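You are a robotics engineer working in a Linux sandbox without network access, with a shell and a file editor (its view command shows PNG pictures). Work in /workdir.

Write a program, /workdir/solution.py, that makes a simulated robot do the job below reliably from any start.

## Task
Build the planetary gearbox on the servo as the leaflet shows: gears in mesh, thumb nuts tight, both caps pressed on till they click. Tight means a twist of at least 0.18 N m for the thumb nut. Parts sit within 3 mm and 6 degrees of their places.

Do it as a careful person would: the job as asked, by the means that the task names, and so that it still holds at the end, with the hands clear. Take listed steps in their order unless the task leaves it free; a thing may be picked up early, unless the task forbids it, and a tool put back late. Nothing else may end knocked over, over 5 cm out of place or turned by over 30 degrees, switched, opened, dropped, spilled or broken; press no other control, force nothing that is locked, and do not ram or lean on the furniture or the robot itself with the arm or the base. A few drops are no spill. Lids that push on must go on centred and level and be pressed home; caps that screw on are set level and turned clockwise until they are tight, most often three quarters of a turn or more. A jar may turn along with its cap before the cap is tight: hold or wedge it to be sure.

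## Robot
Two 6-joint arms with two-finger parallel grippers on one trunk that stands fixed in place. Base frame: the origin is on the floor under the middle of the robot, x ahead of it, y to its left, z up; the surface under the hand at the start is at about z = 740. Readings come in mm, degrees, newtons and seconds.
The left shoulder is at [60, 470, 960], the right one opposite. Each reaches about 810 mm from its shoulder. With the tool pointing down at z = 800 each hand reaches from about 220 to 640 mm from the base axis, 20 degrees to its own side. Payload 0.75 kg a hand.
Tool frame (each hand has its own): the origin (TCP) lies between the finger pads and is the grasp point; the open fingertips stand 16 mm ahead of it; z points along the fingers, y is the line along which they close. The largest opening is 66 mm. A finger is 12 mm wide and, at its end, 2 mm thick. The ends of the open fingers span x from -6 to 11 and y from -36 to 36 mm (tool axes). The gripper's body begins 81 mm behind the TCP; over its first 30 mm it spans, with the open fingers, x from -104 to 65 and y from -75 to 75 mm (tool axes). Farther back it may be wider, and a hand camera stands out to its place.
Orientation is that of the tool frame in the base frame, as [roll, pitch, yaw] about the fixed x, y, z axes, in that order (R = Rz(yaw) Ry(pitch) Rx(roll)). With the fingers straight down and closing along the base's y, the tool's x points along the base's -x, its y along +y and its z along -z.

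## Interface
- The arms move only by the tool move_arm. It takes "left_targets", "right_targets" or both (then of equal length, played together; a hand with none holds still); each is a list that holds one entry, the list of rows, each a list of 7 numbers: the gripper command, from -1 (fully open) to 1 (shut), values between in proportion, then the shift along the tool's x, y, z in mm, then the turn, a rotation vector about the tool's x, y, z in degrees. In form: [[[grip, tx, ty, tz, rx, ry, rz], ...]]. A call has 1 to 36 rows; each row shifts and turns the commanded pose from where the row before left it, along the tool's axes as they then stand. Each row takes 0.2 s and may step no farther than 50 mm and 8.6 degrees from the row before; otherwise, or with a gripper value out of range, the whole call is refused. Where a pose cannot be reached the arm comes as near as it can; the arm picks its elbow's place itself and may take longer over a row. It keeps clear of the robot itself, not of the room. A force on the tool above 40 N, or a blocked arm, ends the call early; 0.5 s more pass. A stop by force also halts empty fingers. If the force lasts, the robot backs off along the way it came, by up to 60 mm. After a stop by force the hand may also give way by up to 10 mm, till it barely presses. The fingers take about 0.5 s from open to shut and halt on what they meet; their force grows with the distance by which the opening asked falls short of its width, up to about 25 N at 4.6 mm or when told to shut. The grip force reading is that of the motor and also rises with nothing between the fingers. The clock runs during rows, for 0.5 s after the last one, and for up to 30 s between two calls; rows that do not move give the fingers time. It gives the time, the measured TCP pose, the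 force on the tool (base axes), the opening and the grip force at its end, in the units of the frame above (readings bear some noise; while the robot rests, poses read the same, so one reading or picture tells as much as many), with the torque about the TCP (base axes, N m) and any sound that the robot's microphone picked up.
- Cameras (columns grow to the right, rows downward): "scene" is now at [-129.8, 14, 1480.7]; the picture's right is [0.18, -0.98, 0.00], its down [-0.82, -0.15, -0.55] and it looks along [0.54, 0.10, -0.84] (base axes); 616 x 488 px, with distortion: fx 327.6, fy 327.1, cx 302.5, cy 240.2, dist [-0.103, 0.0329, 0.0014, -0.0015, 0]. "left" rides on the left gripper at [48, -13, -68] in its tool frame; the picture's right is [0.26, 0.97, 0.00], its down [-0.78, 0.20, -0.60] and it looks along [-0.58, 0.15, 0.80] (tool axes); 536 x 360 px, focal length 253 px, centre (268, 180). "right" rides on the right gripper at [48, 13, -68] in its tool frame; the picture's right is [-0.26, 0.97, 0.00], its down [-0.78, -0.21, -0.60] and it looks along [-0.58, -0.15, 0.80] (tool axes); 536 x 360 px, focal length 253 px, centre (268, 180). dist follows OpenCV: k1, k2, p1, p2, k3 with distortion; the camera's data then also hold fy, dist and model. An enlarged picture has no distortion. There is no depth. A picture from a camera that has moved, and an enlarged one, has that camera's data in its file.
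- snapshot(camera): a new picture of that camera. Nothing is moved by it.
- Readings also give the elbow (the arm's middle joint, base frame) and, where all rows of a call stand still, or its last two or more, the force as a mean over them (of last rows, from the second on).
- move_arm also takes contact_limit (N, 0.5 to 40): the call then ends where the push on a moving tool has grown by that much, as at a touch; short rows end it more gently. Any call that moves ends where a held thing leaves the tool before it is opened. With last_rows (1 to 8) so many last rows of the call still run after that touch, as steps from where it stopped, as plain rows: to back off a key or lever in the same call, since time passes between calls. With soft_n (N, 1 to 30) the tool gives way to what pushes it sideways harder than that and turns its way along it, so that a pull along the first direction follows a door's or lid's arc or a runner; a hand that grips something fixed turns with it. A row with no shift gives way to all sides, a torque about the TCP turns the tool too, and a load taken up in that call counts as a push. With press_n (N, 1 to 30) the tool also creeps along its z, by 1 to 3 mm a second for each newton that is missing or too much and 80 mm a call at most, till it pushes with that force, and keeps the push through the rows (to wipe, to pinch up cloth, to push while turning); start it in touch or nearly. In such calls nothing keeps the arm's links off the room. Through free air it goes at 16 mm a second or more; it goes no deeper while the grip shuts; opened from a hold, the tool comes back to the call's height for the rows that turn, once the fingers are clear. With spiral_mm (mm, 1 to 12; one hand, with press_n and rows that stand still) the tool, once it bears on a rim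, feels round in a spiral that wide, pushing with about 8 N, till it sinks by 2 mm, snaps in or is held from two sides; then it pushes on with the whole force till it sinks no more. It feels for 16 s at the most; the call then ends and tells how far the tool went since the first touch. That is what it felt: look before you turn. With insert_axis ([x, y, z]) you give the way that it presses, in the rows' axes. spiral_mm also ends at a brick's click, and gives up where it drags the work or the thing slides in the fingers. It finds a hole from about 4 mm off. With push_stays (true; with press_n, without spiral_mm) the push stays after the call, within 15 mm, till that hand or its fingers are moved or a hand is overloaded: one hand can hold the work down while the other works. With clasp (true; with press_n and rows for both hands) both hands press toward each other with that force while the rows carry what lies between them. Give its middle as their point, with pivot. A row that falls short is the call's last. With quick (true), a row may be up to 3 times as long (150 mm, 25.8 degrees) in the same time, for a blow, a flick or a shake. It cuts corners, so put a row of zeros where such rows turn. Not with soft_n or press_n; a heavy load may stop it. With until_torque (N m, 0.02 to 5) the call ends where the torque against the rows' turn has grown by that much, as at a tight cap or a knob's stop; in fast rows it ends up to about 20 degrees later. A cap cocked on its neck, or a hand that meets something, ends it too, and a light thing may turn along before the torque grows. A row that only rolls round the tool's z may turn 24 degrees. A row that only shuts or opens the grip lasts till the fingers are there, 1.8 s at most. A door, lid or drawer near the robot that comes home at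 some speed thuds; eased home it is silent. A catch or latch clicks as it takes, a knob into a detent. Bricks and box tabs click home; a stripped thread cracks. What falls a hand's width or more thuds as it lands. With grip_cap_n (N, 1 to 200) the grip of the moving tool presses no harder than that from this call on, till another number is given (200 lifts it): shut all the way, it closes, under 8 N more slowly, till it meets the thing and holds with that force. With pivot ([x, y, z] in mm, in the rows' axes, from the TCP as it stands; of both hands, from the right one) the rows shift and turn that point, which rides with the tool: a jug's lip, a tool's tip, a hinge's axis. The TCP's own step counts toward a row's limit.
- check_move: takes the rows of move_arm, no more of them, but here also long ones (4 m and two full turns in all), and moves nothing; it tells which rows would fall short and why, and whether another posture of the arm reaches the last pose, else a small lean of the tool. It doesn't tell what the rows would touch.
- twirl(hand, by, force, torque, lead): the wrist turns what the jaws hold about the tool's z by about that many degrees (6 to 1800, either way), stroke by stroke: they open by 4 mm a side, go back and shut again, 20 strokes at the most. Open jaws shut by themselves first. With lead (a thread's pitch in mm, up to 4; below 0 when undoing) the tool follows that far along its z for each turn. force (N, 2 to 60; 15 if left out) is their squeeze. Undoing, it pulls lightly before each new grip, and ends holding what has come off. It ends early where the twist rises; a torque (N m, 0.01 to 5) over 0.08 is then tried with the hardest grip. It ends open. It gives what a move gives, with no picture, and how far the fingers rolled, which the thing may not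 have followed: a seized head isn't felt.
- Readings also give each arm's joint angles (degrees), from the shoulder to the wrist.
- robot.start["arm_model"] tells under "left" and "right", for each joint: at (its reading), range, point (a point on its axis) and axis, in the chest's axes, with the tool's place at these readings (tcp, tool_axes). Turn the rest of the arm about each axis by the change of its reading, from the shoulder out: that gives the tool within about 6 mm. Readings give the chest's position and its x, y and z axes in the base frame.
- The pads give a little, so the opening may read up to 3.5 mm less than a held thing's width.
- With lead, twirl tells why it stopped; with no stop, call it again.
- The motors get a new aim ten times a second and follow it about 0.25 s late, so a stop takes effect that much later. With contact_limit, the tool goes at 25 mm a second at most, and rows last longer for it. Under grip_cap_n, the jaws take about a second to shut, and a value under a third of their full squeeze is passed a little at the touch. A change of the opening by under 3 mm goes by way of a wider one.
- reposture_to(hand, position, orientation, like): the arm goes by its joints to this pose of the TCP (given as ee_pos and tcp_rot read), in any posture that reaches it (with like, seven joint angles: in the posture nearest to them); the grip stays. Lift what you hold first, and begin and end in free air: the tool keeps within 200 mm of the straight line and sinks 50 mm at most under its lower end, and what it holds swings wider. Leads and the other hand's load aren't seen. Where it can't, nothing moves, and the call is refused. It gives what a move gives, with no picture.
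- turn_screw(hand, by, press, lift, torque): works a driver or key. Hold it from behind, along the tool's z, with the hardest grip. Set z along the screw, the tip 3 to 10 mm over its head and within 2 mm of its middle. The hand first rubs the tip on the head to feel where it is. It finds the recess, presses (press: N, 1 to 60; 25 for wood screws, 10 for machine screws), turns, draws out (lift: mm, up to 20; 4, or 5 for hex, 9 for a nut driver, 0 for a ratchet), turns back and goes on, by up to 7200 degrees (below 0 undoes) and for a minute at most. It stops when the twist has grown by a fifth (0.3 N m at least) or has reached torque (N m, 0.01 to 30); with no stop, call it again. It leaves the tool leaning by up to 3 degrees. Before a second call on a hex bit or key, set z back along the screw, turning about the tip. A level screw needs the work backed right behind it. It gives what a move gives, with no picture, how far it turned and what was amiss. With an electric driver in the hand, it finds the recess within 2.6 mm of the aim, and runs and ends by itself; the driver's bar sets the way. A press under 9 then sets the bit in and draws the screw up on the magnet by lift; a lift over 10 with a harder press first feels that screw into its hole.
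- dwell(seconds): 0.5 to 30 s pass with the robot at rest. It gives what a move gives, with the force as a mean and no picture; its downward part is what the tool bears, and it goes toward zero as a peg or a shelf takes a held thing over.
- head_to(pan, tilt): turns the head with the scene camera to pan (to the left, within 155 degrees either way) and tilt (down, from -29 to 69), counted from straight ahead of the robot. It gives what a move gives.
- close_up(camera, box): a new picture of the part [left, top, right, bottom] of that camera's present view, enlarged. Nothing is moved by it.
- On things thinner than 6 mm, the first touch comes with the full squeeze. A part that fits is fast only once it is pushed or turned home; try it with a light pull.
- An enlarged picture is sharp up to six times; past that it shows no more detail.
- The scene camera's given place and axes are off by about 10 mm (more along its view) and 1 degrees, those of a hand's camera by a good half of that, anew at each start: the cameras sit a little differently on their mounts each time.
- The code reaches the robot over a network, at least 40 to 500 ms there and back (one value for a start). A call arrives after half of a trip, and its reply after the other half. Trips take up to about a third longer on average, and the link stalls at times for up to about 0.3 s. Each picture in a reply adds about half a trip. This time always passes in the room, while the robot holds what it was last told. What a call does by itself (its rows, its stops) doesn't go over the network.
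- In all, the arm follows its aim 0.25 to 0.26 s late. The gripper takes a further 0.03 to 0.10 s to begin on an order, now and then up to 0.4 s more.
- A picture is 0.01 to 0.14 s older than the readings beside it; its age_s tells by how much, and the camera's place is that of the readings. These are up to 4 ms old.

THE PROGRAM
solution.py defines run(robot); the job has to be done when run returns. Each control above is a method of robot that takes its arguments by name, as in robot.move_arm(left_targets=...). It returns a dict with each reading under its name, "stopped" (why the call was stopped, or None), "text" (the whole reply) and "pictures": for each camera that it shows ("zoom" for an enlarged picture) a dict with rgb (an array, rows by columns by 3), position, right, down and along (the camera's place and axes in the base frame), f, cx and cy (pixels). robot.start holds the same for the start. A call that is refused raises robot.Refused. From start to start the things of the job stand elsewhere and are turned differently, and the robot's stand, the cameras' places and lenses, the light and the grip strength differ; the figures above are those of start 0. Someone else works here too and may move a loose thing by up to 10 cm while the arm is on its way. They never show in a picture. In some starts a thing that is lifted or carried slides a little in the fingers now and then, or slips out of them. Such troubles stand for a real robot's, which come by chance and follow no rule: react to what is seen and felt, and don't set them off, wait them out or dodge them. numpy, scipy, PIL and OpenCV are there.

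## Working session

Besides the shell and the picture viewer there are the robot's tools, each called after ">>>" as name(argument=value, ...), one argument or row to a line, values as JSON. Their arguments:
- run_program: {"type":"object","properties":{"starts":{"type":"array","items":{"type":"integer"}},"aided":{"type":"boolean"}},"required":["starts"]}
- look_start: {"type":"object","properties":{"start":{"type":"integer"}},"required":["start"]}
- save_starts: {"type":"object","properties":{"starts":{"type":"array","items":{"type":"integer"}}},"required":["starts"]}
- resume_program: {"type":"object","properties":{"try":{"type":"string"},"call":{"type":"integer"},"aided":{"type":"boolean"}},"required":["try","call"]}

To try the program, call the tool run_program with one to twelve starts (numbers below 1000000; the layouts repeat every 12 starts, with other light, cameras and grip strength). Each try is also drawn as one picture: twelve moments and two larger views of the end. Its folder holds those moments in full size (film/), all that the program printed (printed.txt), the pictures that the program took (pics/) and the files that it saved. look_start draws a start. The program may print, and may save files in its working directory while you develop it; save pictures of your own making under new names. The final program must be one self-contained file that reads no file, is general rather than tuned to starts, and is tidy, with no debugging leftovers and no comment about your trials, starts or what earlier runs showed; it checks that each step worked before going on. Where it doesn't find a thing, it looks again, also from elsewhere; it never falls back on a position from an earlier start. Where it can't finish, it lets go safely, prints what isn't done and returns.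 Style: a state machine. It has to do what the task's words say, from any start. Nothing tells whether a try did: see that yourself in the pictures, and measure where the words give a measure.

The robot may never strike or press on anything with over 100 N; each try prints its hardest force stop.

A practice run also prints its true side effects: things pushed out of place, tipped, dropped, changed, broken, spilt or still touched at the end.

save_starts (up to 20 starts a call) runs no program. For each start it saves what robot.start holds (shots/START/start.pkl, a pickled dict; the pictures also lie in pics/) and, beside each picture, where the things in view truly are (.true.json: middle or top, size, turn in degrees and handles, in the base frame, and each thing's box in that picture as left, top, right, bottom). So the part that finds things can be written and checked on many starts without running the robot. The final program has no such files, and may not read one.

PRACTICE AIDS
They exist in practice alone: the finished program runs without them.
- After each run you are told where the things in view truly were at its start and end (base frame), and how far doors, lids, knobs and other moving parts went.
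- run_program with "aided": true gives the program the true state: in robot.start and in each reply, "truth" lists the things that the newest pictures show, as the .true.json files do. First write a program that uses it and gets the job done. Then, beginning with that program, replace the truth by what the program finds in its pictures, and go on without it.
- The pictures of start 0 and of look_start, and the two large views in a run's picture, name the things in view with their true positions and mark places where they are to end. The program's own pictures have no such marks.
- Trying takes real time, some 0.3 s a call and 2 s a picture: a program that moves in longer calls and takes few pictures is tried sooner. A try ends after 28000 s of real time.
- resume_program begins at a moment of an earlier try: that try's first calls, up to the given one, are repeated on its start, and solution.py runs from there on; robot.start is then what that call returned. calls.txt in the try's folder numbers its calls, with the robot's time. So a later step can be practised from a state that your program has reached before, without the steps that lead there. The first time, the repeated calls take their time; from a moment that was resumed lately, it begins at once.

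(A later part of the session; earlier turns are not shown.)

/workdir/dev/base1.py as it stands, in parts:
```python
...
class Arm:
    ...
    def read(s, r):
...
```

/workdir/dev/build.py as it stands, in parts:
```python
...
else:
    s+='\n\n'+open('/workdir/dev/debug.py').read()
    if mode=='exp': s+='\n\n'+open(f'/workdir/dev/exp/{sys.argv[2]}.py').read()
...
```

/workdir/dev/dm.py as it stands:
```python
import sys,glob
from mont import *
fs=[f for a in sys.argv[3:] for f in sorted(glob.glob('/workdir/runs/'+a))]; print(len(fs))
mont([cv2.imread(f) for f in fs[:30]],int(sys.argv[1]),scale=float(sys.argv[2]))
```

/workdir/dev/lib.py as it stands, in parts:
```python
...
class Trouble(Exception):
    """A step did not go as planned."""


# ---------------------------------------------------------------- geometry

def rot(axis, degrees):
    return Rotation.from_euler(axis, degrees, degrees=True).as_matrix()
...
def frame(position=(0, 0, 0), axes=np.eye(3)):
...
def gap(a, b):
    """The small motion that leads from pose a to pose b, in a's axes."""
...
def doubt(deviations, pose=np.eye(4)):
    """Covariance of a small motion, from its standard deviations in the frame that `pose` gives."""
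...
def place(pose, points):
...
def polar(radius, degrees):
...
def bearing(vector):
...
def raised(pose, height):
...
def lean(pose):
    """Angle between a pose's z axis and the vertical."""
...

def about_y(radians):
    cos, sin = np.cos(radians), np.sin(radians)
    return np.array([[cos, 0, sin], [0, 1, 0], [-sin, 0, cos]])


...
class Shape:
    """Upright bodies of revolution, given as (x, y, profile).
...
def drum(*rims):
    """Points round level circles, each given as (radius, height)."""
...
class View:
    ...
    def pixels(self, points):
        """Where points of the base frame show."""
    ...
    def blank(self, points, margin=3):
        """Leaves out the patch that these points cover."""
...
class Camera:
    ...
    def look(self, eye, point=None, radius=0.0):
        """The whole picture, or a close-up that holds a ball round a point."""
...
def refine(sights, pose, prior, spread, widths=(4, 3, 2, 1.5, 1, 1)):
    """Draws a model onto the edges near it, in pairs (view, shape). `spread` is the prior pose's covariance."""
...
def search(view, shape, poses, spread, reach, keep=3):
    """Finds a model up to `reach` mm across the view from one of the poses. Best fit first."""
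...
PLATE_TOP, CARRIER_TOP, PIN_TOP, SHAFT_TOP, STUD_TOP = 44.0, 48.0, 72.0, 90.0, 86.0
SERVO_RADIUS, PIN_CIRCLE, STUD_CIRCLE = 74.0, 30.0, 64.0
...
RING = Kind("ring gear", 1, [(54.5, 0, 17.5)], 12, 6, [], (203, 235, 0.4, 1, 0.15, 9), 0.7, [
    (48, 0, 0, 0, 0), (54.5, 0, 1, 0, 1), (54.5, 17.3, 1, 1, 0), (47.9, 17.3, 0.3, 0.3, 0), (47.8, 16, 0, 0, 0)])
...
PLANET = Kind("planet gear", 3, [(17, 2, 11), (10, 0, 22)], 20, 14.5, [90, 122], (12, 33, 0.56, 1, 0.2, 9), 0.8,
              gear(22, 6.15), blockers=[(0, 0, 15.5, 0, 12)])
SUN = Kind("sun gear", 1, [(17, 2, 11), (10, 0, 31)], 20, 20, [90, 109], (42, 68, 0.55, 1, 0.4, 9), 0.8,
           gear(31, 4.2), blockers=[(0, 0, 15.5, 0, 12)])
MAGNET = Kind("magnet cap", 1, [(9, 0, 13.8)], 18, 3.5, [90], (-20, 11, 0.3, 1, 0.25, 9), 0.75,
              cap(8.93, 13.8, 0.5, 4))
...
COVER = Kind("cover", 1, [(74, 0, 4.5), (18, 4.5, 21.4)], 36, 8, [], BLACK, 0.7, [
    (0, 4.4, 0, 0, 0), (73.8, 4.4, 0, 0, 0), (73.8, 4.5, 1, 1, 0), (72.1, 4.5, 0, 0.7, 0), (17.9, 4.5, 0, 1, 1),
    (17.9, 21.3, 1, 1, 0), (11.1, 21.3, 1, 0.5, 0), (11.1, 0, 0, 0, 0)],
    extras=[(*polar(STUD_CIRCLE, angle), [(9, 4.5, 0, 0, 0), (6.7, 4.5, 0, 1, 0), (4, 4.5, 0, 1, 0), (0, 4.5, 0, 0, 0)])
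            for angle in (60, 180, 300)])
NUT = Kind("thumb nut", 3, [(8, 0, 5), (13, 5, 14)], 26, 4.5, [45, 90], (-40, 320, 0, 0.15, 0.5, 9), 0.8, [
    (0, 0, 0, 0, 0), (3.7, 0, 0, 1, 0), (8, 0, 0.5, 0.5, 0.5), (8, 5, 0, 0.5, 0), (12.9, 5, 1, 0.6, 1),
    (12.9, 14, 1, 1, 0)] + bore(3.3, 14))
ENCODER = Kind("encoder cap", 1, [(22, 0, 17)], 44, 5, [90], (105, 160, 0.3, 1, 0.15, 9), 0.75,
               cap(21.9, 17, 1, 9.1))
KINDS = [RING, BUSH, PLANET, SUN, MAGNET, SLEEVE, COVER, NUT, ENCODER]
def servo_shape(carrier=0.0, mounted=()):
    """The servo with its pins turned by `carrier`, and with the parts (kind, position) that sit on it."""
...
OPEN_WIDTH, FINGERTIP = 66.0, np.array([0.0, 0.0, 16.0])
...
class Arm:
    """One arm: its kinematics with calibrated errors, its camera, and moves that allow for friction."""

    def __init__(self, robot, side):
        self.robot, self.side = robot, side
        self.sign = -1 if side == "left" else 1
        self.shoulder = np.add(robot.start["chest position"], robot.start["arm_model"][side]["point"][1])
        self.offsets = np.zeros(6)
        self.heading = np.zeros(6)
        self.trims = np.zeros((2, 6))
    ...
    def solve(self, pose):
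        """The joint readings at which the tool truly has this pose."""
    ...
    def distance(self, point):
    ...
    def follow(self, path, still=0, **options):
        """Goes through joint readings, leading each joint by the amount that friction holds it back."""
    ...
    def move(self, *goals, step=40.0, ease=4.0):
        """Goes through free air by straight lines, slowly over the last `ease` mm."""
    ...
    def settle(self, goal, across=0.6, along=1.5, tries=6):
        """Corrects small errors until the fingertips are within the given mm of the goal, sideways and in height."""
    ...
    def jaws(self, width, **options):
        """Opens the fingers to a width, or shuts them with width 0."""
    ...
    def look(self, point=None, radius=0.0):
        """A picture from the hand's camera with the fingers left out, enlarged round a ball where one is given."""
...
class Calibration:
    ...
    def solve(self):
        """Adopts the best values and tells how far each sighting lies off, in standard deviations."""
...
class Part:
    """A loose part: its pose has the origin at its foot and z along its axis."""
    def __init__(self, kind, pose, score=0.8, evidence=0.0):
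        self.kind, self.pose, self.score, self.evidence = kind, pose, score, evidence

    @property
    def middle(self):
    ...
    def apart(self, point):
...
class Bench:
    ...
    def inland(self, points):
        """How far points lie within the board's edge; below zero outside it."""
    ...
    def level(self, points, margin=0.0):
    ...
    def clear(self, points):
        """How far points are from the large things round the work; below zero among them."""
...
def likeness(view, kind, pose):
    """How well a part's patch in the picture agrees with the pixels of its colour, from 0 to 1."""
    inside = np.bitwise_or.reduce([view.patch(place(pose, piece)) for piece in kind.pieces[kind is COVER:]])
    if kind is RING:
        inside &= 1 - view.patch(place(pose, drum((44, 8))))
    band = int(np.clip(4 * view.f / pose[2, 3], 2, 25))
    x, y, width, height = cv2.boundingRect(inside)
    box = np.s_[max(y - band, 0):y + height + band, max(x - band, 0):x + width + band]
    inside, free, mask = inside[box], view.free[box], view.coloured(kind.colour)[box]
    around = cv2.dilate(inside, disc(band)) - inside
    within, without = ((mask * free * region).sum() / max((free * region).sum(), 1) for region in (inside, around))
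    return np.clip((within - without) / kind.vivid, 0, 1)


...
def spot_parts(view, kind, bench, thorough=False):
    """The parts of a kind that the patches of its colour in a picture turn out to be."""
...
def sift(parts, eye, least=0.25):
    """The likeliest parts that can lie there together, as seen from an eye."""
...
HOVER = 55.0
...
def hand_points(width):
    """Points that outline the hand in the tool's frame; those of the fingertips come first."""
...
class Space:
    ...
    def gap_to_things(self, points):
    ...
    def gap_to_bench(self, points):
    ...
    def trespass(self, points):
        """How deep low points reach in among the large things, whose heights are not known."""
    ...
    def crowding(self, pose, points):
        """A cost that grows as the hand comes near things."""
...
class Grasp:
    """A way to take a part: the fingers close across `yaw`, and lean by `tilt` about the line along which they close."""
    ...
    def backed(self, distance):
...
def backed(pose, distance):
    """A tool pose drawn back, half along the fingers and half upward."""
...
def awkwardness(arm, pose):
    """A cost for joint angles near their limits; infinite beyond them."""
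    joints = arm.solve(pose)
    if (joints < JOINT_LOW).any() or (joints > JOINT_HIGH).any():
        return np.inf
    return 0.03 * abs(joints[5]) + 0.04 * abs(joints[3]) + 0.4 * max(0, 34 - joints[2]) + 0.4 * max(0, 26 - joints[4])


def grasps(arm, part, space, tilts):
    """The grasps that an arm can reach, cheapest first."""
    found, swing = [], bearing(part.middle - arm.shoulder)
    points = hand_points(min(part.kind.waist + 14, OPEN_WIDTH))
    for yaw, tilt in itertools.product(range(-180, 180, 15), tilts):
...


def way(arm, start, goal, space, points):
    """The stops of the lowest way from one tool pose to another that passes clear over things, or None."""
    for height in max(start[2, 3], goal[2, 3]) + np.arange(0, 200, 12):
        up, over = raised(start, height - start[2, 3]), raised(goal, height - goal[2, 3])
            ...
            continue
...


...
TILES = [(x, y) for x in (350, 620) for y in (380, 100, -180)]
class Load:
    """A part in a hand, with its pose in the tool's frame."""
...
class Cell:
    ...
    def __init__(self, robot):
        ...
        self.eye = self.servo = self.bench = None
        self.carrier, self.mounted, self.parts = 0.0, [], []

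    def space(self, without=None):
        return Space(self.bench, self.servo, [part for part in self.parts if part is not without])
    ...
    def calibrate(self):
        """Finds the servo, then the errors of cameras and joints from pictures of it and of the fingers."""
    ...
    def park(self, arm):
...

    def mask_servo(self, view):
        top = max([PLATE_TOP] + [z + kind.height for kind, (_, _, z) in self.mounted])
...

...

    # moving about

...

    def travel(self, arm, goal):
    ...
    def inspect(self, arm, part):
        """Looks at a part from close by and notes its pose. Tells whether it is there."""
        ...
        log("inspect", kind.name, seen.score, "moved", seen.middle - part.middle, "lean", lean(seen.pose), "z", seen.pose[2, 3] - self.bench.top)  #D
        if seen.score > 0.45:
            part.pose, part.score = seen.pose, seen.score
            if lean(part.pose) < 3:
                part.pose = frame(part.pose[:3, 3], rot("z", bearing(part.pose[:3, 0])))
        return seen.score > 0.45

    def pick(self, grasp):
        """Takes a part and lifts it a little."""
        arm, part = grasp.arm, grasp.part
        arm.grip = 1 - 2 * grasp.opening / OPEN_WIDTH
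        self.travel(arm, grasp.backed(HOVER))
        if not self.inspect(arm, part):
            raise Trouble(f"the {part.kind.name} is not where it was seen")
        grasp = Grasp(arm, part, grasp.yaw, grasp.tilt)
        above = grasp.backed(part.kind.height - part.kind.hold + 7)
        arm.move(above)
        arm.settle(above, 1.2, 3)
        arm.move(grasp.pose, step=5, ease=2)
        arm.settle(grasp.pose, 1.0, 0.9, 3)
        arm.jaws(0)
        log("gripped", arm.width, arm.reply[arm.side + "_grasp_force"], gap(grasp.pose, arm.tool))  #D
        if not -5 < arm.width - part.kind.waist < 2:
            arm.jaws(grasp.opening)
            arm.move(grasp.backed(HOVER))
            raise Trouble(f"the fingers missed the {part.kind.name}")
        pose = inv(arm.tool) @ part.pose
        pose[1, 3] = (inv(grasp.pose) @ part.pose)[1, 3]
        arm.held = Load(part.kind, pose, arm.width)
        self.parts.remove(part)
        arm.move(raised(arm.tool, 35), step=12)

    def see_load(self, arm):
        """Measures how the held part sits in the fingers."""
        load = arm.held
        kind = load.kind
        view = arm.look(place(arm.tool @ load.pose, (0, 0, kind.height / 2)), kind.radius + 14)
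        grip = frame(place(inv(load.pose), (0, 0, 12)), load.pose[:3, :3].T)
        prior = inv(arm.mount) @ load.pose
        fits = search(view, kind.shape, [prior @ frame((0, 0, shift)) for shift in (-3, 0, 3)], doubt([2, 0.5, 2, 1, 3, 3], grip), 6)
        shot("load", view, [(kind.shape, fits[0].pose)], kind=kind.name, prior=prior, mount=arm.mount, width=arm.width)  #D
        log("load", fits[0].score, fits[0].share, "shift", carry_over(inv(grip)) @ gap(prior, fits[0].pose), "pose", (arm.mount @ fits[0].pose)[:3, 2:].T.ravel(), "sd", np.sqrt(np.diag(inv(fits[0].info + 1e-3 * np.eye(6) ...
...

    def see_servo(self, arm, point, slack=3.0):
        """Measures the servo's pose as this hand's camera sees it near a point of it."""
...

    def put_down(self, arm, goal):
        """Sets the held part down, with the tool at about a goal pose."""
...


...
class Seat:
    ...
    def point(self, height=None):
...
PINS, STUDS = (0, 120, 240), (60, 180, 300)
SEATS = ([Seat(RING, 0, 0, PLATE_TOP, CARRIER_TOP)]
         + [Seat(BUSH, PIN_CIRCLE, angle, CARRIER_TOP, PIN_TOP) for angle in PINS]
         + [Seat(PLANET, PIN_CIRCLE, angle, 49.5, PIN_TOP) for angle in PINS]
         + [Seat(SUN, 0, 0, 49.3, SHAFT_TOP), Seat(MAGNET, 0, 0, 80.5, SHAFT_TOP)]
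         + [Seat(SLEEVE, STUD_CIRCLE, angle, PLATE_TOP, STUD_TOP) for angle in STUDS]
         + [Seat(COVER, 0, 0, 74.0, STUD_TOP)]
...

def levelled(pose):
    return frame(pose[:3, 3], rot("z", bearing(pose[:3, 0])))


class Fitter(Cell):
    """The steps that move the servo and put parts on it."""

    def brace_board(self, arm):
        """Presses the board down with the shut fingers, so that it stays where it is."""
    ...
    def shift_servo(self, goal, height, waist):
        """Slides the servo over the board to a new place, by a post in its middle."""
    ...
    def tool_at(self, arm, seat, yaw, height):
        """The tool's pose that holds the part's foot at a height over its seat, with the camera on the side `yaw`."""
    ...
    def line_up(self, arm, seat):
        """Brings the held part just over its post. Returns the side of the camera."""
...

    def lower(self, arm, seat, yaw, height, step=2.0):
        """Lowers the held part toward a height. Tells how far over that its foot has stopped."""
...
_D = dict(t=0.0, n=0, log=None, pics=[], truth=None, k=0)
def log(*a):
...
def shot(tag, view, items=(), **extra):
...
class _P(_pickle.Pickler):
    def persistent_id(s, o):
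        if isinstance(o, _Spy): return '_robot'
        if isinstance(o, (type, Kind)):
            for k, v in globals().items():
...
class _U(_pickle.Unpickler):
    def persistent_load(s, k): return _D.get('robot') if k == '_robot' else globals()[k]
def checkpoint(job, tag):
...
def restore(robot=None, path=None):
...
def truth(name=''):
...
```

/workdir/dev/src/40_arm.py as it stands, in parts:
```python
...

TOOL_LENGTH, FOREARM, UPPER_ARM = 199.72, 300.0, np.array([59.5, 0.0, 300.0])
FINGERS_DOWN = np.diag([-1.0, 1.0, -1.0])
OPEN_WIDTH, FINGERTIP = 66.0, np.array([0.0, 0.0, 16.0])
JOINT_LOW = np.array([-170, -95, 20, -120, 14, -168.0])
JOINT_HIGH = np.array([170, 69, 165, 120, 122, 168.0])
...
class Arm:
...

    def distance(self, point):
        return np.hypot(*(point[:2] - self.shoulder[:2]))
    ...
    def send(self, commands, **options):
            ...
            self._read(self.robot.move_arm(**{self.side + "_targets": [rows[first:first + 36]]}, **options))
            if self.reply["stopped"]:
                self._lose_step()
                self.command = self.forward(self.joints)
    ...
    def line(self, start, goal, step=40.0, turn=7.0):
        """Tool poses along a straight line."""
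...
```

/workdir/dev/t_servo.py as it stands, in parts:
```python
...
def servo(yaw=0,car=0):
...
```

```bash
cd /workdir/dev; cat > sub.py <<'E'
def sub(f,a,b,n=1):
    f='/workdir/dev/src/'+[x for x in __import__('os').listdir('/workdir/dev/src') if x.startswith(f)][0]
    s=open(f).read(); assert s.count(a)>=1,(f,a); assert n==0 or s.count(a)==1,('many',f,a); open(f,'w').write(s.replace(a,b))
def cut(f,a,b,new):
    """replace from the start of a up to (not including) b; b=None -> end"""
    f='/workdir/dev/src/'+[x for x in __import__('os').listdir('/workdir/dev/src') if x.startswith(f)][0]
    s=open(f).read(); i=s.index(a); j=len(s) if b is None else s.index(b,i+1); open(f,'w').write(s[:i]+new+s[j:])
E
python3 - <<'E'
from sub import *
sub('00','''    """A step did not go as planned."""
''','''    """A step did not go as planned."""


class Rethink(Trouble):
    """A closer look has changed what is known of a part."""
''')
sub('60','''        self.kind, self.pose, self.score, self.evidence = kind, pose, score, evidence
''','''        self.kind, self.pose, self.score, self.evidence = kind, pose, score, evidence
        self.inspected = False
''')
sub('70','''    found, swing = [], bearing(part.middle - arm.shoulder)
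''','''    found, swing = [], bearing(part.pose[:3, 2] if lean(part.pose) > 30 else part.middle - arm.shoulder)
''')
sub('80','''        self.carrier, self.mounted, self.parts = 0.0, [], []
''','''        self.carrier, self.mounted, self.parts = 0.0, [], []
        self.reserved = []
''')
cut('80','    def mask_servo','    # moving about','''    def servo_hull(self):
        top = max([PLATE_TOP] + [z + kind.height for kind, (_, _, z) in self.mounted])
        return place(self.servo, drum((67, 0), (SERVO_RADIUS, 38), (SERVO_RADIUS, top)))

    def mask_servo(self, view):
        view.blank(place(inv(view.eye), self.servo_hull()), 2)

    def survey(self):
        """Looks over the whole bench for loose parts; those that the servo hides are kept in mind."""
        for arm in self.arms:
            self.park(arm)
        found = []
        for x, y in TILES:
            view = self.scene.look(self.eye, (x, y, self.bench.top), 170)
            self.mask_servo(view)
            found += [part for kind in KINDS for part in spot_parts(view, kind, self.bench)]
        found = sift(found, self.eye[:3, 3], 0.2)
        shade = cv2.convexHull(view.pixels(self.servo_hull()).astype(np.float32))
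        for old in self.parts:
            again = [part for part in found if part.kind is old.kind and part.apart(old.middle) < 18]
            hidden_by_servo = cv2.pointPolygonTest(shade, view.pixels(old.middle[None])[0].tolist(), True) > -8
            if old.inspected and again and old.pose[2, 2] < 0.99 or hidden_by_servo and not again:
                found = [part for part in found if part not in again] + [old]
        self.parts = found
        log("survey", *["%s%s %.2f;" % (p.kind.name[:7], p.middle.round(), p.score) for p in self.parts])  #D

''')
cut('80','        if seen.score > 0.45:','    def see_load','''        if seen.score > 0.45:
            part.pose = seen.pose if lean(seen.pose) > 3 else levelled(seen.pose)
            part.score, part.inspected = seen.score, True
        return seen.score > 0.45

    def pick(self, grasp):
        """Takes a part and lifts it."""
        arm, part = grasp.arm, grasp.part
        arm.grip = 1 - 2 * grasp.opening / OPEN_WIDTH
        self.travel(arm, grasp.backed(HOVER))
        if not self.inspect(arm, part):
            self.parts.remove(part)
            raise Trouble(f"the {part.kind.name} is not where it was seen")
        planned, grasp = grasp, Grasp(arm, part, grasp.yaw, grasp.tilt)
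        change = gap(planned.pose, grasp.pose)
        if norm(change[:3]) > 6 or norm(change[3:]) > 5:
            raise Rethink(f"the {part.kind.name} lies otherwise than it seemed")
        self.close_on(grasp)
        self.parts.remove(part)
        arm.move(grasp.backed(HOVER), step=12)

    def close_on(self, grasp):
        """Goes down over a part and grips it."""
        arm, part = grasp.arm, grasp.part
        above = grasp.backed(part.kind.height - part.kind.hold + 7)
        arm.move(above)
        arm.settle(above, 2, 3)
        arm.move(grasp.pose, step=5, ease=2)
        arm.settle(grasp.pose, 0.9 if part.kind is NUT else 1.4, 1.0)
        arm.jaws(0)
        log("gripped", arm.width, arm.reply[arm.side + "_grasp_force"], gap(grasp.pose, arm.tool))  #D
        if not -5 < arm.width - part.kind.waist < 2:
            arm.jaws(grasp.opening)
            raise Trouble(f"the fingers missed the {part.kind.name}")
        pose = inv(arm.tool) @ part.pose
        pose[1, 3] = (inv(grasp.pose) @ part.pose)[1, 3]
        arm.held = Load(part.kind, pose, arm.width)

''')
sub('80','''        fits = search(view, kind.shape, [prior @ frame((0, 0, shift)) for shift in (-3, 0, 3)], doubt([2, 0.5, 2, 1, 3, 3], grip), 6)
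''','''        if kind is RING:
            fits = search(view, kind.shape, [prior], doubt([1.5, 0.5, 0.7, 0.7, 2, 2], grip), 6)
        else:
            fits = search(view, kind.shape, [prior @ frame((0, 0, shift)) for shift in (-3, 0, 3)], doubt([2, 0.5, 2, 1, 3, 3], grip), 6)
''')
cut('80','    def put_down',None,'''    def spots(self, part):
        """Level places in the left arm's reach where a part could stand, and the room that other parts leave there."""
        radius = part.kind.radius
        grid = np.array([(x, y, 0.0) for x in range(230, 640, 12) for y in range(-120, 461, 12)])
        grid[:, 2], inland = self.bench.level(grid), self.bench.inland(grid)
        reach = norm(grid[:, :2] - self.left.shoulder[:2], axis=1)
        keep = ((inland > radius + 8) | (inland < -radius - 10)) & (self.bench.clear(grid) > 18 + radius / 2)
        keep &= (reach > 260) & (reach < 562)
        for centre, width in [(self.servo[:3, 3], SERVO_RADIUS + 22)] + self.reserved:
            keep &= norm(grid[:, :2] - centre[:2], axis=1) > width + max(radius, 14) + 4
        grid = grid[keep]
        rooms = [norm(grid[:, :2] - other.middle[:2], axis=1) - other.kind.radius - radius for other in self.parts if other is not part]
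        return grid, np.array(rooms + [np.full(len(grid), 99.0)])

    def landing(self, arm, part, grip, start):
        """The cost and the tool's pose for standing a part, held at the pose `grip`, in a free place; or None."""
        space, (spots, rooms) = self.space(part), self.spots(part)
        spots, room = spots[rooms.min(axis=0) > 10], rooms.min(axis=0)[rooms.min(axis=0) > 10]
        costs = 0.02 * norm(spots - start[:3, 3], axis=1) + 0.25 * np.maximum(36 - room, 0)
        points, roll = hand_points(part.kind.waist + 12), arm.solve(start)[5]
        chosen, found = [], []
        for k in np.argsort(costs):
            if len(chosen) < 24 and arm.distance(spots[k]) < 720 and all(norm(spots[k] - spot) > 30 for spot in chosen):
                poses = [frame(spots[k], rot("z", yaw)) @ inv(grip) for yaw in range(0, 360, 15)]
                poses = [(max(awkwardness(arm, pose), awkwardness(arm, backed(pose, HOVER))), pose) for pose in poses]
                poses = [(cost + costs[k] + space.crowding(pose, points) + 0.01 * abs(arm.solve(pose)[5] - roll), pose)
                         for cost, pose in poses if cost < np.inf]
                found += poses
                chosen += [spots[k]] * bool(poses)
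        points = np.vstack([points, place(grip, part.kind.hull)])
        for cost, pose in sorted(found, key=lambda option: option[0])[:30]:
            if way(arm, start, backed(pose, 24), space, points):
                return cost, pose
        return None

    def plan_ferry(self, part):
        """The best grasp, of either arm, with which a part can be stood in a free place."""
        space, best = self.space(part), None
        options = [grasp for arm in self.arms for grasp in grasps(arm, part, space, (0, 12, 24, 36, 48, -24, -42))]
        tried = []
        for grasp in sorted(options, key=lambda grasp: grasp.cost):
            if best and grasp.cost + 6 > best[0] or tried.count((grasp.arm, grasp.tilt)) > 1:
                continue
            tried.append((grasp.arm, grasp.tilt))
            landing = self.landing(grasp.arm, part, inv(grasp.pose) @ part.pose, grasp.backed(HOVER))
            if landing and (not best or grasp.cost + landing[0] < best[0]):
                best = grasp.cost + landing[0], grasp
        return best

    def put_down(self, arm):
        """Stands the held part in a free place."""
        load = arm.held
        part = Part(load.kind, arm.tool @ load.pose)
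        landing = self.landing(arm, part, load.pose, arm.tool)
        if not landing:
            raise Trouble(f"there is no place for the {load.kind.name}")
        spot = levelled(landing[1] @ load.pose)
        log("landing", landing[0], spot[:3, 3], arm.solve(landing[1]))  #D
        self.travel(arm, backed(landing[1], 24))
        self.see_load(arm)
        goal = spot @ inv(load.pose)
        arm.move(raised(goal, 6))
        arm.settle(raised(goal, 6), 3, 2, 2)
        arm.move(raised(goal, -2), step=2)
        log("put down", gap(goal, arm.tool), arm.force)  #D
        part.pose = levelled(arm.tool @ load.pose)
        part.pose[2, 3] = spot[2, 3]
        arm.jaws(load.kind.waist + 12)
        arm.held = None
        self.parts.append(part)
        arm.move(backed(arm.tool, HOVER), step=15)
''')
sub('85','''def levelled(pose):
    return frame(pose[:3, 3], rot("z", bearing(pose[:3, 0])))


''','')
sub('10','def about_y','''def levelled(pose):
    return frame(pose[:3, 3], rot("z", bearing(pose[:3, 0])))


def about_y''')
sub('85','''    def brace_board''','''    def stud_reach(self, centre):
        """How far the left arm must reach for the farthest stud, with the servo at a place."""
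        return max(self.left.distance(centre + self.servo[:3, :3] @ np.r_[polar(STUD_CIRCLE, angle), 0]) for angle in STUDS)

    def lane(self, goal):
        """The discs (centre, radius) that must be free of parts for the servo to slide to a goal and be worked on."""
        return [(point, SERVO_RADIUS - 4) for point in np.linspace(self.servo[:3, 3], goal, 5)] + [(goal, SERVO_RADIUS + 18)]

    def in_the_way(self, discs):
        return [part for part in self.parts if any(part.apart(centre) < radius + max(part.kind.radius, 14) for centre, radius in discs)]

    def working_place(self):
        """A place on the board, with few parts in the way, where the left hand reaches all studs from straight above."""
        foot = self.servo[:3, 3]
        goals = [foot + np.r_[polar(length, angle), 0] for length in range(10, 200, 4) for angle in range(0, 360, 5)]
        goals = [goal for goal in goals if self.bench.inland(goal) > 58 and 560 < self.stud_reach(goal) < 572]
        if not goals:
            raise Trouble("the servo has no place within reach")
        return min(goals, key=lambda goal: norm(goal - foot) + sum(15 + part.kind.radius for part in self.in_the_way(self.lane(goal))))

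    def brace_board''')
cut('85','    def lower',None,'''    def lower(self, arm, seat, yaw, height, stir=0.0, twist=0.0):
        """Lowers the held part toward a height, then stirs it by so many mm and twists it by so many degrees."""
        start = self.foot(arm)[2]
        poses = [self.tool_at(arm, seat, yaw, z) for z in np.linspace(start, height, int(abs(start - height) / 2) + 2)[1:]]
        for angle in range(30, 721, 30) if stir else ():
            swell = min(angle, 720 - angle, 180) / 180
            poses.append(frame((*polar(stir * swell, angle), 0))
                         @ self.tool_at(arm, seat, yaw + twist * np.sin(np.radians(angle / 2)), height))
        if not arm.follow([arm.solve(pose) for pose in poses], still=2):
            raise Trouble(f"the {seat.kind.name} met something hard")
        log("lower", seat.kind.name, height, stir, "foot", self.foot(arm) - seat.point(0), "lean", lean(arm.tool @ arm.held.pose), arm.force, arm.width)  #D

    def work_down(self, arm, seat, yaw, floor):
        """Lowers the held part by light pushes, and wiggles it where it sticks. Tells whether it got down to a height."""
        stuck = 0
        while self.foot(arm)[2] > floor + 0.5:
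            if stuck > 3:
                return False
            before = self.foot(arm)[2]
            aim = max(before - (6 if stuck else 9), floor - 3.5)
            self.lower(arm, seat, yaw, aim, 1.2 * stuck, 8 * stuck * (seat.kind in (PLANET, SUN)))
            stuck = stuck + 1 if self.foot(arm)[2] > aim + 2.5 and (not stuck or self.foot(arm)[2] > before - 2) else 0
        return True

    def let_go(self, arm):
        arm.jaws(arm.held.kind.waist + 8)
        arm.held = None
        arm.move(raised(arm.tool, 40), step=10)

    def see_seated(self, arm, seat):
        """How far over its seat the part shows on its post, or None where it does not show there."""
        self.see_servo(arm, seat.point())
        kind = seat.kind
        view = arm.look(place(self.servo, seat.point(seat.height + kind.height / 2)), kind.radius + 20)
        solids = [(x - seat.point()[0], y - seat.point()[1], radius, bottom, top)
                  for x, y, radius, bottom, top in servo_shape(self.carrier, self.mounted).solids]
        found = []
        for height in np.arange(seat.height - 1.5, seat.entry + 2, 1.5):
            shape = Shape(kind.bodies, kind.blockers + [(x, y, r, low - height, high - height) for x, y, r, low, high in solids],
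                          kind.shape.spacing)
            prior = inv(view.eye) @ self.servo @ frame(seat.point(height))
            found.append((refine([(view, shape)], prior, prior, doubt([0.4, 0.4, 1.5, 0.7, 0.7, 0.5]), (3, 2, 1.5, 1)), shape))
        fit, shape = max(found, key=lambda option: option[0].evidence)
        offset = (inv(self.servo) @ view.eye @ fit.pose)[:3, 3] - seat.point()
        shot("seated", view, [(shape, fit.pose)], kind=kind.name, servo=self.servo)  #D
        log("seated", kind.name, fit.score, fit.evidence, likeness(view, kind, fit.pose), offset, lean(view.eye @ fit.pose))  #D
        return offset[2] if fit.score > 0.45 else None
''')
E
cat > src/90_job.py <<'E'
# ---------------------------------------------------------------- the job

class Job(Fitter):
    """The state machine. Each state is a method `on_<name>` that returns the name of the next one."""

    def __init__(self, robot):
        super().__init__(robot)
        self.todo = list(SEATS)
        self.home = self.goal = self.grasp = self.after_pick = None
        self.troubles = 0

    def run(self, state="calibrate"):
        while state != "end":
            checkpoint(self, state)  #D
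            try:
                state = getattr(self, "on_" + state)()
            except Rethink as news:
                log("rethink", news)  #D
                state = "decide"
            except (Trouble, self.robot.Refused) as trouble:
                log("TROUBLE", trouble)  #D
                self.troubles += 1
                state = "recover" if self.troubles < 4 else "end"

    def on_calibrate(self):
        self.calibrate()
        self.home = self.servo[:3, 3]
        return "survey"

    def on_survey(self):
        self.survey()
        return "decide"

    def on_decide(self):
        if not self.todo:
            return "finish"
        seat = self.todo[0]
        self.goal = self.servo_goal(seat)
        if self.goal is not None:
            self.reserved = self.lane(self.goal)
            blockers = self.in_the_way(self.reserved)
            return self.ferry(blockers[0]) if blockers else "shift"
        self.reserved = []
        parts = sorted((part for part in self.parts if part.kind is seat.kind), key=lambda part: -part.score)
        parts = parts[:sum(other.kind is seat.kind for other in self.todo)]
        if not parts:
            raise Trouble(f"no {seat.kind.name} is to be seen")
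        direct = [grasp for part in parts for grasp in grasps(self.left, part, self.space(part), [0])[:1]]
        if direct and min(grasp.cost for grasp in direct) < 25:
            self.grasp, self.after_pick = min(direct, key=lambda grasp: grasp.cost - 10 * grasp.part.score), "fit"
            return "pick"
        spots, rooms = self.spots(parts[0])
        if rooms.min(axis=0).max() < 16:
            spot = spots[np.argmin((rooms < 20).sum(axis=0) + 0.002 * norm(spots - parts[0].middle, axis=1))]
            self.reserved = [(spot, seat.kind.radius + 20)]
            return self.ferry([part for part in self.in_the_way(self.reserved) if part is not parts[0]][0])
        return self.ferry(parts[0])

    def servo_goal(self, seat):
        """Where the servo has to be slid before a seat is filled, or None. For the last one it goes back home."""
        foot = self.servo[:3, 3]
        if seat.kind is not ENCODER:
            return self.working_place() if self.stud_reach(foot) > 584 else None
        inward = np.r_[(self.left.shoulder - self.home)[:2], 0] / self.left.distance(self.home)
        goal = self.home + inward * max(0, self.left.distance(self.home) - 572)
        return goal if norm((goal - foot)[:2]) > 14 else None

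    def ferry(self, part):
        plan = self.plan_ferry(part)
        if not plan:
            raise Trouble(f"the {part.kind.name} cannot be brought within reach")
        self.grasp, self.after_pick = plan[1], "land"
        return "pick"

    def on_shift(self):
        covered = any(kind is COVER for kind, _ in self.mounted)
        self.shift_servo(self.goal, *((98, COVER.waist) if covered else (80, 8)))
        return "survey"

    def on_pick(self):
        log("grasp", self.grasp.arm.side, self.grasp.part.kind.name, self.grasp.part.middle, self.grasp.yaw, self.grasp.tilt, self.grasp.cost, self.after_pick)  #D
        self.pick(self.grasp)
        return self.after_pick

    def on_land(self):
        self.put_down(self.grasp.arm)
        return "decide"

    def on_fit(self):
        arm, seat = self.left, self.todo[0]
        yaw = self.line_up(arm, seat)
        if seat.kind in (MAGNET, ENCODER, NUT):  #D
            checkpoint(self, "lined")  #D
            return "end"  #D
        if not self.work_down(arm, seat, yaw, seat.height) and self.foot(arm)[2] > seat.entry - 4:
            raise Trouble(f"the {seat.kind.name} does not go on")
        self.let_go(arm)
        return "check"

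    def on_check(self):
        seat = self.todo[0]
        height = self.see_seated(self.left, seat)
        log(truth("servo"), truth(seat.kind.name))  #D
        if height is None or height > 2:
            raise Trouble(f"the {seat.kind.name} is not in its seat")
        self.mounted.append((seat.kind, seat.point()))
        self.todo.pop(0)
        return "decide"

    def on_recover(self):
        return "end"

    def on_finish(self):
        for arm in self.arms:
            self.park(arm)
        return "end"


def run(robot):
    Job(robot).run()
E
cat > exp/e5.py <<'E'
def run(robot):
    c,tag=restore(robot); c.__class__=Job; c.todo=SEATS[5:]; c.troubles=0; c.reserved=[]; c.home=np.array([539.9,127.4,747.8])
    for p in c.parts: p.inspected=False
    c.run('decide')
E
cat > exp/r.py <<'E'
def run(robot):
    c,tag=restore(robot); c.run(tag)
E
python3 - <<'E'
s=open('debug.py').read()
s=s.replace("if isinstance(o, (type, Kind)):","if isinstance(o, Seat): return SEATS.index(o)\n        if isinstance(o, (type, Kind)):")
s=s.replace("return _D.get('robot') if k == '_robot' else globals()[k]","return SEATS[k] if isinstance(k, int) else _D.get('robot') if k == '_robot' else globals()[k]")
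open('debug.py','w').write(s)
E
echo /workdir/runs/011_start0/ck/182.pkl > resume.txt; python3 build.py exp e5; python3 build.py lib
cat > t_plan.py <<'E'
import time
from lib import *
c,tag=restore(None,'/workdir/runs/011_start0/ck/182.pkl'); c.__class__=Job; c.reserved=[]
for p in c.parts:
    t=time.time(); b=c.plan_ferry(p); 
    if b:
        g=b[1]; l=c.landing(g.arm,p,inv(g.pose)@p.pose,g.backed(HOVER)); print(p.kind.name,p.middle.round(),g.arm.side,'tilt',g.tilt,'cost %.1f %.1f'%(g.cost,b[0]),l[1][:3,3].round(),g.arm.solve(l[1]).round(),'%.1fs'%(time.time()-t))
    else: print(p.kind.name,None,'%.1fs'%(time.time()-t))
E
python3 t_plan.py
```

```text
exp 1730 lines
lib 1722 lines
cover None 0.1s
encoder cap [289. -34. 747.] left tilt 0 cost 2.9 7.9 [277. -36. 760.] [  66.   54.   61.    5.   64. -104.] 0.5s
magnet cap [354. 215. 746.] left tilt 0 cost 3.8 7.2 [375. 323. 758.] [ 24.  24. 122.   5.  33.  -2.] 0.4s
planet gear [301. 183. 750.] left tilt 0 cost 0.2 2.2 [303. 179. 769.] [ 49.  26. 114.   5.  38.  -1.] 0.4s
thumb nut [350. -39. 746.] right tilt 0 cost 0.0 1.8 [362.   0. 759.] [56. 56. 58.  1. 68.  1.] 0.6s
spacer sleeve [325.  52. 753.] right tilt 0 cost 0.0 1.9 [327.  49. 774.] [62. 61. 43.  1. 77. -0.] 0.7s
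spacer sleeve [ 337. -180.  753.] right tilt 0 cost 0.0 4.6 [375.  13. 774.] [56. 59. 48.  1. 75. -4.] 0.6s
spacer sleeve [ 407. -165.  762.] right tilt 0 cost 0.0 4.3 [375.  13. 774.] [56. 59. 48.  1. 75.  1.] 0.6s
thumb nut [442. -94. 755.] right tilt 0 cost 0.1 3.4 [374.  24. 759.] [56. 63. 42.  1. 76. -2.] 0.5s
sun gear [330. 274. 754.] left tilt 0 cost 0.3 2.3 [327. 275. 775.] [ 35.  20. 125.   5.  33.  -1.] 0.4s
planet gear [658. 442. 759.] left tilt 12 cost 4.1 7.2 [613. 408. 779.] [ 7. 46. 74. -1. 48. 23.] 0.4s
thumb nut [480. 315. 755.] left tilt 0 cost 0.2 1.9 [482. 312. 768.] [19. 36. 96.  5. 47. -1.] 0.4s
```

>>> resume_program(
  try="011_start0",
  call=182,
  aided=true,
)

```text
start 0: the program ran to its end; ended at 390 s after 44 calls; force stops 0; side effects: none; picture: runs/012_start0/film.png
truly, at the start (base frame, mm): gearbox servo middle [540.0, 120.0, 794.0], turned -90.0 degrees; ring gear middle [594.0, 287.0, 758.0], turned -74.0 degrees; flanged bush middle [575.0, 384.0, 760.0], turned 61.0 degrees; planet gear middle [661.0, 434.0, 760.0], turned 39.0 degrees; flanged bush middle [401.0, 37.0, 760.0], turned 143.0 degrees; planet gear middle [503.0, 389.0, 760.0], turned -86.0 degrees; flanged bush middle [419.0, 191.0, 760.0], turned 179.0 degrees; planet gear middle [301.0, 177.0, 751.0], turned 35.0 degrees; sun gear middle [331.0, 268.0, 755.0], turned 149.0 degrees; spacer sleeve middle [334.0, -185.0, 755.0], turned -152.0 degrees; spacer sleeve middle [324.0, 46.0, 755.0], turned 76.0 degrees; spacer sleeve middle [405.0, -172.0, 764.0], turned -119.0 degrees; gearbox cover middle [609.0, -134.0, 760.0], turned -93.0 degrees; magnet cap middle [355.0, 209.0, 747.0], turned -4.0 degrees; thumb nut middle [481.0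, 308.0, 756.0], turned 139.0 degrees; thumb nut middle [348.0, -45.0, 747.0], turned 89.0 degrees
truly, at the end (base frame, mm): gearbox servo middle [473.0, 164.0, 794.0], turned -83.0 degrees; ring gear middle [473.0, 165.0, 802.0], turned -53.0 degrees; planet gear middle [660.0, 436.0, 760.0], turned 39.0 degrees; flanged bush middle [460.0, 137.0, 808.0], turned 82.0 degrees; planet gear middle [502.0, 168.0, 809.0], turned -69.0 degrees; flanged bush middle [502.0, 168.0, 808.0], turned -134.0 degrees; planet gear middle [454.0, 189.0, 809.0], turned -157.0 degrees; sun gear middle [331.0, 268.0, 755.0], turned 149.0 degrees; spacer sleeve middle [334.0, -185.0, 755.0], turned -152.0 degrees; spacer sleeve middle [324.0, 46.0, 755.0], turned 76.0 degrees; spacer sleeve middle [407.0, -171.0, 764.0], turned -119.0 degrees; gearbox cover middle [610.0, -132.0, 760.0], turned -93.0 degrees; magnet cap middle [355.0, 209.0, 747.0], turned -4.0 degrees; thumb nut middle [480.0, 309.0, 756.0], turned 140.0 degrees; thumb nut middle [348.0, -45.0, 747.0], turned 89.0 degrees; thumb nut middle [441.0, -100.0, 756.0], turned -1.0 degrees
```

```bash
cd /workdir/dev; grep -v "settle\|==" ../runs/012_start0/log.txt | cut -c1-200; ls ../runs/012_start0/ck; python3 dm.py 4 0.7 '012_start0/dbg/*seated.jpg' '012_start0/dbg/*servo.jpg'
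```

```text
 182    0.0 grasp left planet gear [301.16 183.11 749.84] -49.94 0 0.25 fit
 184  314.6 inspect planet gear 0.64 moved [ 0.59 -1.04 -0.09] lean 1.17 z -9.05
 190  323.7 gripped 18.90 25.40 [ 0.65 -0.67 -0.16 -0.08 -0.08  0.06]
 193  333.1 load 0.65 0.66 shift [-0.28 -0.07 -1.04 -0.27  3.84 -0.01] pose [-0.07 -0.   -1.    1.87  0.02 29.56] sd [ 0.46  0.37  0.41  0.85  0.89 31.62]
 194  333.1 servo 0.77 0.56 shift [-0.07  0.3  -0.14 -0.07  0.05 -0.17]
 200  342.9 lower planet gear 68.39 0.00 foot [ 0.69  2.   70.45] lean 0.47 [-1.4  1.6  9.8] 18.90
 201  345.0 lower planet gear 61.45 0.00 foot [ 2.79  0.29 68.79] lean 0.72 [-1.7  2.  17.5] 18.80
 202  351.7 lower planet gear 62.79 1.20 foot [ 2.74 -1.9  68.61] lean 0.79 [-2.7  2.3  9.6] 18.50
 203  358.4 lower planet gear 62.61 2.40 foot [ 0.19 -0.18 60.47] lean 0.17 [-1.9  2.1  0.6] 18.40
 204  360.6 lower planet gear 51.47 0.00 foot [ 0.22 -0.36 49.85] lean 0.38 [ 1.3 -2.3  2.1] 18.40
 207  363.8 servo 0.72 0.67 shift [-0.07  0.17  0.42  0.04  0.06  0.15]
 208  363.8 seated planet gear 0.76 122.46 0.86 [0.12 0.3  0.56] 0.21
 208  363.8 [('gearbox s', [473.0, 164.0, 794.0], 0, -83.0)] [('planet ge', [660.0, 436.0, 760.0], 0, 39.0), ('planet ge', [502.0, 168.0, 809.0], 0, -69.0), ('planet ge', [454.0, 189.0, 809.0], 0, -15
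 208  363.8 grasp left planet gear [657.51 441.91 758.86] 87.31 0 7.36 fit
 209  368.0   >> move_arm left hand out of reach, approached as far as the arm can: row 11 (row 11: the arm is stretched; short by 19.0 mm and 3.0 degrees)
 210  368.0 inspect planet gear 0.67 moved [-0.18  2.02 -0.79] lean 0.18 z -0.73
 225  388.4 gripped 0.00 19.70 [  3.8   14.83 -17.    -2.41   0.3   -0.37]
 226  389.7 TROUBLE the fingers missed the planet gear
 226  389.7 real 119 s, cpu 2 s
182.pkl
191.pkl
206.pkl
208.pkl
226.pkl
3
```

```bash
cd /workdir/dev; sed -n '/^209 /,/^210 /p' ../runs/012_start0/replies.txt | cut -c1-900 | grep -v right_; sed -n '/^ 19[4-9]\|^ 21[0-3]/p' ../runs/012_start0/log.txt | cut -c1-160; python3 - <<'E'
import pickle; s=pickle.load(open('/workdir/shots/0/start.pkl','rb')); print(s['arm_model']['left']['range'])
E
```

```text
209 move_arm {'left_targets': [[[-0.03, 0.24, 1.68, -22.64, -0.1, -0.05, 2.02], [-0.03, -10.54, -32.81, 12.02, -0.89, -0.73, 2.6], [-0.03, -9.85, -31.04, -2.57, 0.19, 0.61, 3.24], [-0.03, -11.61, -30.44, -2.62, 0.28, 0.58, 3.36], [-0.03, -13.42, -29.68, -2.63, 0.36, 0.53, 3.52], [-0.03, -15.26, -28.75, -2.62, 0.43, 0.47, 3.7], [-0.03, -17.12, -27.65, -2.57, 0.48, 0.4, 3.9], [-0.03, -18.99, -26.35, -2.5, 0.53, 0.32, 4.12], [-0.03, -20.88, -24.82, -2.41, 0.56, 0.23, 4.38], [-0.03, -22.8, -22.98, -2.28, 0.57, 0.13, 4.73], [-0.03, -28.11, -3.13, 21.35, -3.83, -0.11, 4.92], [-0.03, -2.44, -6.74, 26.09, 0.42, 0.03, -0.23], [-0.03, 1.18, -14.04, -16.28, 5.41, -0.1, -0.14], [-0.03, -0.25, 0.25, 2.81, 0.0, 0.0, -0.08], [-0.03, -0.11, 0.13, 1.21, 0.0, -0.0, -0.03], [-0.03, -0.0, 0.0, 0.0, -0.0, 0.0, 0.0]]]}
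time_s: 368.0
left_ee_pos: [648.2, 424.8, 875.0]
left_tcp_rot: [178.5, -5.0, -91.5]
left_wrist_force: [-1.0, 0.2, 1.2]
left_moment: [0.01, -0.03, 0.0]
left_width: 33.5
left_grasp_force: 0.0
left_joint angles: [2.7, 66.3, 0.0, 14.6, 5.2, 100.5, 91.9]
left_elbow: [360.3, 455.6, 1022.4]
left hand out of reach, approached as far as the arm can: row 11 (row 11: the arm is stretched; short by 19.0 mm and 3.0 degrees)
left joints allow a turn about the tool's z of: [260.0, -80.0]
chest position: [-0.1, -0.0, 960.1]
chest axes: [[1.0, 0.0, 0.0], [0.0, 1.0, 0.0], [0.0, 0.0, 1.0]]
head pan, tilt: [10.0, 49.9]
210 close_up {'camera': 'left', 'box': [142.67103610000663, 31.692557144066186, 330.89432320333555, 158.11118281048113]}
 194  333.1 servo 0.77 0.56 shift [-0.07  0.3  -0.14 -0.07  0.05 -0.17]
 195  336.0    settle [-0.78  0.27 -1.64] 0.51 [-0.24 -0.1  -0.18  0.49  0.12 -0.29] [ 1  1 -1 -1  1  1]
 196  337.1    settle [0.43 1.05 1.58] 0.40 [ 0.19  0.23 -0.08 -0.14 -0.07 -0.12] [-1 -1 -1  1  1  1]
 197  338.2    settle [-0.39  1.   -0.69] 0.25 [ 0.11 -0.01 -0.13 -0.09 -0.02 -0.02] [ 1  1 -1  1  1  1]
 198  339.4    settle [-1.22 -0.09 -1.49] 0.29 [-0.04 -0.13 -0.08 -0.13 -0.05  0.03] [ 1  1 -1  1  1  1]
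 199  340.7    settle [-0.14 -0.25  1.39] 0.14 [ 0.01  0.13  0.06 -0.11 -0.16 -0.04] [-1 -1 -1  1  1  1]
 210  368.0 inspect planet gear 0.67 moved [-0.18  2.02 -0.79] lean 0.18 z -0.73
 211  370.7    settle [-25.91 -16.29  15.98] 5.03 [-1.75  4.22 -5.5   0.04 -3.73 -2.18] [-1  1  1 -1 -1 -1]
 212  371.8    settle [-20.23 -15.35  21.42] 3.68 [-1.6   4.3  -4.55 -0.01 -3.4  -2.01] [-1  1 -1 -1 -1 -1]
 213  372.9    settle [-18.03 -11.26  21.73] 3.25 [-1.26  4.19 -4.25  0.2  -3.15 -1.71] [-1  1 -1 -1 -1 -1]
[[-175.0, 175.0], [-104.0, 70.0], [0.0, 0.0], [2.0, 178.0], [-175.0, 175.0], [-105.0, 126.0], [-175.0, 175.0]]
```

```bash
cd /workdir/dev; python3 - <<'E'
from sub import *
sub('40','JOINT_LOW = np.array([-170, -95, 20,','JOINT_LOW = np.array([-170, -95, 26,')
sub('40','''            if self.reply["stopped"]:
''','''            if self.reply["stopped"] or "out of reach" in self.reply["text"]:
''')
sub('40','''    def distance(self, point):''','''    def within_reach(self, pose):
        """A pose, drawn in toward the shoulder if the arm would be all but stretched there."""
        wrist = pose[:3, 3] - TOOL_LENGTH * pose[:3, 2] - self.shoulder
        excess = np.hypot(*wrist[:2]) - np.sqrt(max(WRIST_REACH ** 2 - wrist[2] ** 2, 0))
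        return frame((*polar(-max(excess, 0), bearing(wrist)), 0)) @ pose

    def distance(self, point):''')
sub('40','''TOOL_LENGTH, FOREARM, UPPER_ARM = 199.72, 300.0, np.array([59.5, 0.0, 300.0])''','''TOOL_LENGTH, FOREARM, UPPER_ARM, WRIST_REACH = 199.72, 300.0, np.array([59.5, 0.0, 300.0]), 599.0''')
sub('70','0.4 * max(0, 34 - joints[2])','0.4 * max(0, 40 - joints[2])')
cut('70','    for height in max(start',None,'''    ends = [place(pose, points) for pose in (start, goal)]
    near = max(0, *map(space.trespass, ends))
    for height in max(start[2, 3], goal[2, 3]) + np.arange(0, 200, 12):
        up, over = (arm.within_reach(raised(pose, height - pose[2, 3])) for pose in (start, goal))
        legs = [arm.line(a, b, 25, 12) for a, b in ((start, up), (up, over), (over, goal))]
        joints = np.array([arm.solve(pose) for leg in legs for pose in leg])
        if (joints[:, 3:] < JOINT_LOW[3:] - 2).any() or (joints[:, 3:] > JOINT_HIGH[3:] + 4).any():
            continue
        rising, level, sinking = (np.vstack([place(pose, points) for pose in leg]) for leg in legs)
        if (space.gap_to_things(level) > 14 and space.gap_to_bench(level) > 14 and space.trespass(level) <= near
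                and all(space.gap_to_things(leg) > min(space.gap_to_things(end), 10) - 3 for leg, end in zip((rising, sinking), ends))):
            return [up, over, goal]
    return None
''')
sub('80','''        arm.move(grasp.backed(HOVER), step=12)''','''        arm.move(arm.within_reach(grasp.backed(HOVER)), step=12)''')
sub('80','''        self.parts.append(part)
        arm.move(backed(arm.tool, HOVER), step=15)''','''        self.parts.append(part)
        arm.move(arm.within_reach(backed(arm.tool, HOVER)), step=15)''')
E
echo /workdir/runs/012_start0/ck/208.pkl > resume.txt; python3 build.py exp r; python3 build.py lib; python3 t_plan.py | tail -3
```

```text
exp 1736 lines
lib 1730 lines
sun gear [330. 274. 754.] left tilt 0 cost 0.3 2.3 [327. 275. 775.] [ 35.  20. 125.   5.  33.  -1.] 0.3s
planet gear [658. 442. 759.] left tilt 12 cost 4.1 7.2 [613. 408. 779.] [ 7. 46. 74. -1. 48. 23.] 0.3s
thumb nut [480. 315. 755.] left tilt 0 cost 0.2 1.9 [482. 312. 768.] [19. 36. 96.  5. 47. -1.] 0.3s
```

>>> resume_program(
  try="012_start0",
  call=208,
  aided=true,
)

```text
start 0: the program ran to its end; ended at 368 s after 1 calls; force stops 0; side effects: none; picture: runs/013_start0/film.png
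truly, at the start (base frame, mm): gearbox servo middle [540.0, 120.0, 794.0], turned -90.0 degrees; ring gear middle [594.0, 287.0, 758.0], turned -74.0 degrees; flanged bush middle [575.0, 384.0, 760.0], turned 61.0 degrees; planet gear middle [661.0, 434.0, 760.0], turned 39.0 degrees; flanged bush middle [401.0, 37.0, 760.0], turned 143.0 degrees; planet gear middle [503.0, 389.0, 760.0], turned -86.0 degrees; flanged bush middle [419.0, 191.0, 760.0], turned 179.0 degrees; planet gear middle [301.0, 177.0, 751.0], turned 35.0 degrees; sun gear middle [331.0, 268.0, 755.0], turned 149.0 degrees; spacer sleeve middle [334.0, -185.0, 755.0], turned -152.0 degrees; spacer sleeve middle [324.0, 46.0, 755.0], turned 76.0 degrees; spacer sleeve middle [405.0, -172.0, 764.0], turned -119.0 degrees; gearbox cover middle [609.0, -134.0, 760.0], turned -93.0 degrees; magnet cap middle [355.0, 209.0, 747.0], turned -4.0 degrees; thumb nut middle [481.0, 308.0, 756.0], turned 139.0 degrees; thumb nut middle [348.0, -45.0, 747.0], turned 89.0 degrees
truly, at the end (base frame, mm): gearbox servo middle [473.0, 164.0, 794.0], turned -83.0 degrees; ring gear middle [473.0, 165.0, 802.0], turned -53.0 degrees; flanged bush middle [454.0, 189.0, 808.0], turned -157.0 degrees; planet gear middle [660.0, 436.0, 760.0], turned 39.0 degrees; flanged bush middle [460.0, 137.0, 808.0], turned 82.0 degrees; planet gear middle [502.0, 168.0, 809.0], turned -69.0 degrees; flanged bush middle [502.0, 168.0, 808.0], turned -134.0 degrees; planet gear middle [454.0, 189.0, 809.0], turned -157.0 degrees; sun gear middle [331.0, 268.0, 755.0], turned 149.0 degrees; spacer sleeve middle [334.0, -185.0, 755.0], turned -152.0 degrees; spacer sleeve middle [324.0, 46.0, 755.0], turned 76.0 degrees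; spacer sleeve middle [407.0, -171.0, 764.0], turned -119.0 degrees; gearbox cover middle [610.0, -132.0, 760.0], turned -93.0 degrees; magnet cap middle [355.0, 209.0, 747.0], turned -4.0 degrees; thumb nut middle [480.0, 309.0, 756.0], turned 140.0 degrees; thumb nut middle [348.0, -45.0, 747.0], turned 89.0 degrees
```

```bash
cd /workdir/dev; grep -v "settle\|==" ../runs/013_start0/log.txt | cut -c1-200; ls ../runs/013_start0/ck; python3 dm.py 4 0.7 '013_start0/dbg/*seated.jpg' '013_start0/dbg/*servo.jpg'
```

```text
 208    0.0 grasp left planet gear [657.51 441.91 758.86] 87.31 0 7.36 fit
 209  368.2   >> move_arm left hand out of reach, approached as far as the arm can: row 13 (row 13: joint 2 at its end (1 is at the shoulder); short by 9.0 mm and 0.0 degrees)
 209  368.2 TROUBLE the left arm was stopped on its way
 209  368.2 real 3 s, cpu 0 s
208.pkl
209.pkl
0Traceback (most recent call last):
  File "/workdir/dev/dm.py", line 4, in <module>
    mont([cv2.imread(f) for f in fs[:30]],int(sys.argv[1]),scale=float(sys.argv[2]))
    ~~~~^^^^^^^^^^^^^^^^^^^^^^^^^^^^^^^^^^^^^^^^^^^^^^^^^^^^^^^^^^^^^^^^^^^^^^^^^^^^
  File "/workdir/dev/mont.py", line 3, in mont
    h=max(i.shape[0] for i in ims); w=max(i.shape[1] for i in ims)
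ValueError: max() iterable argument is empty
```

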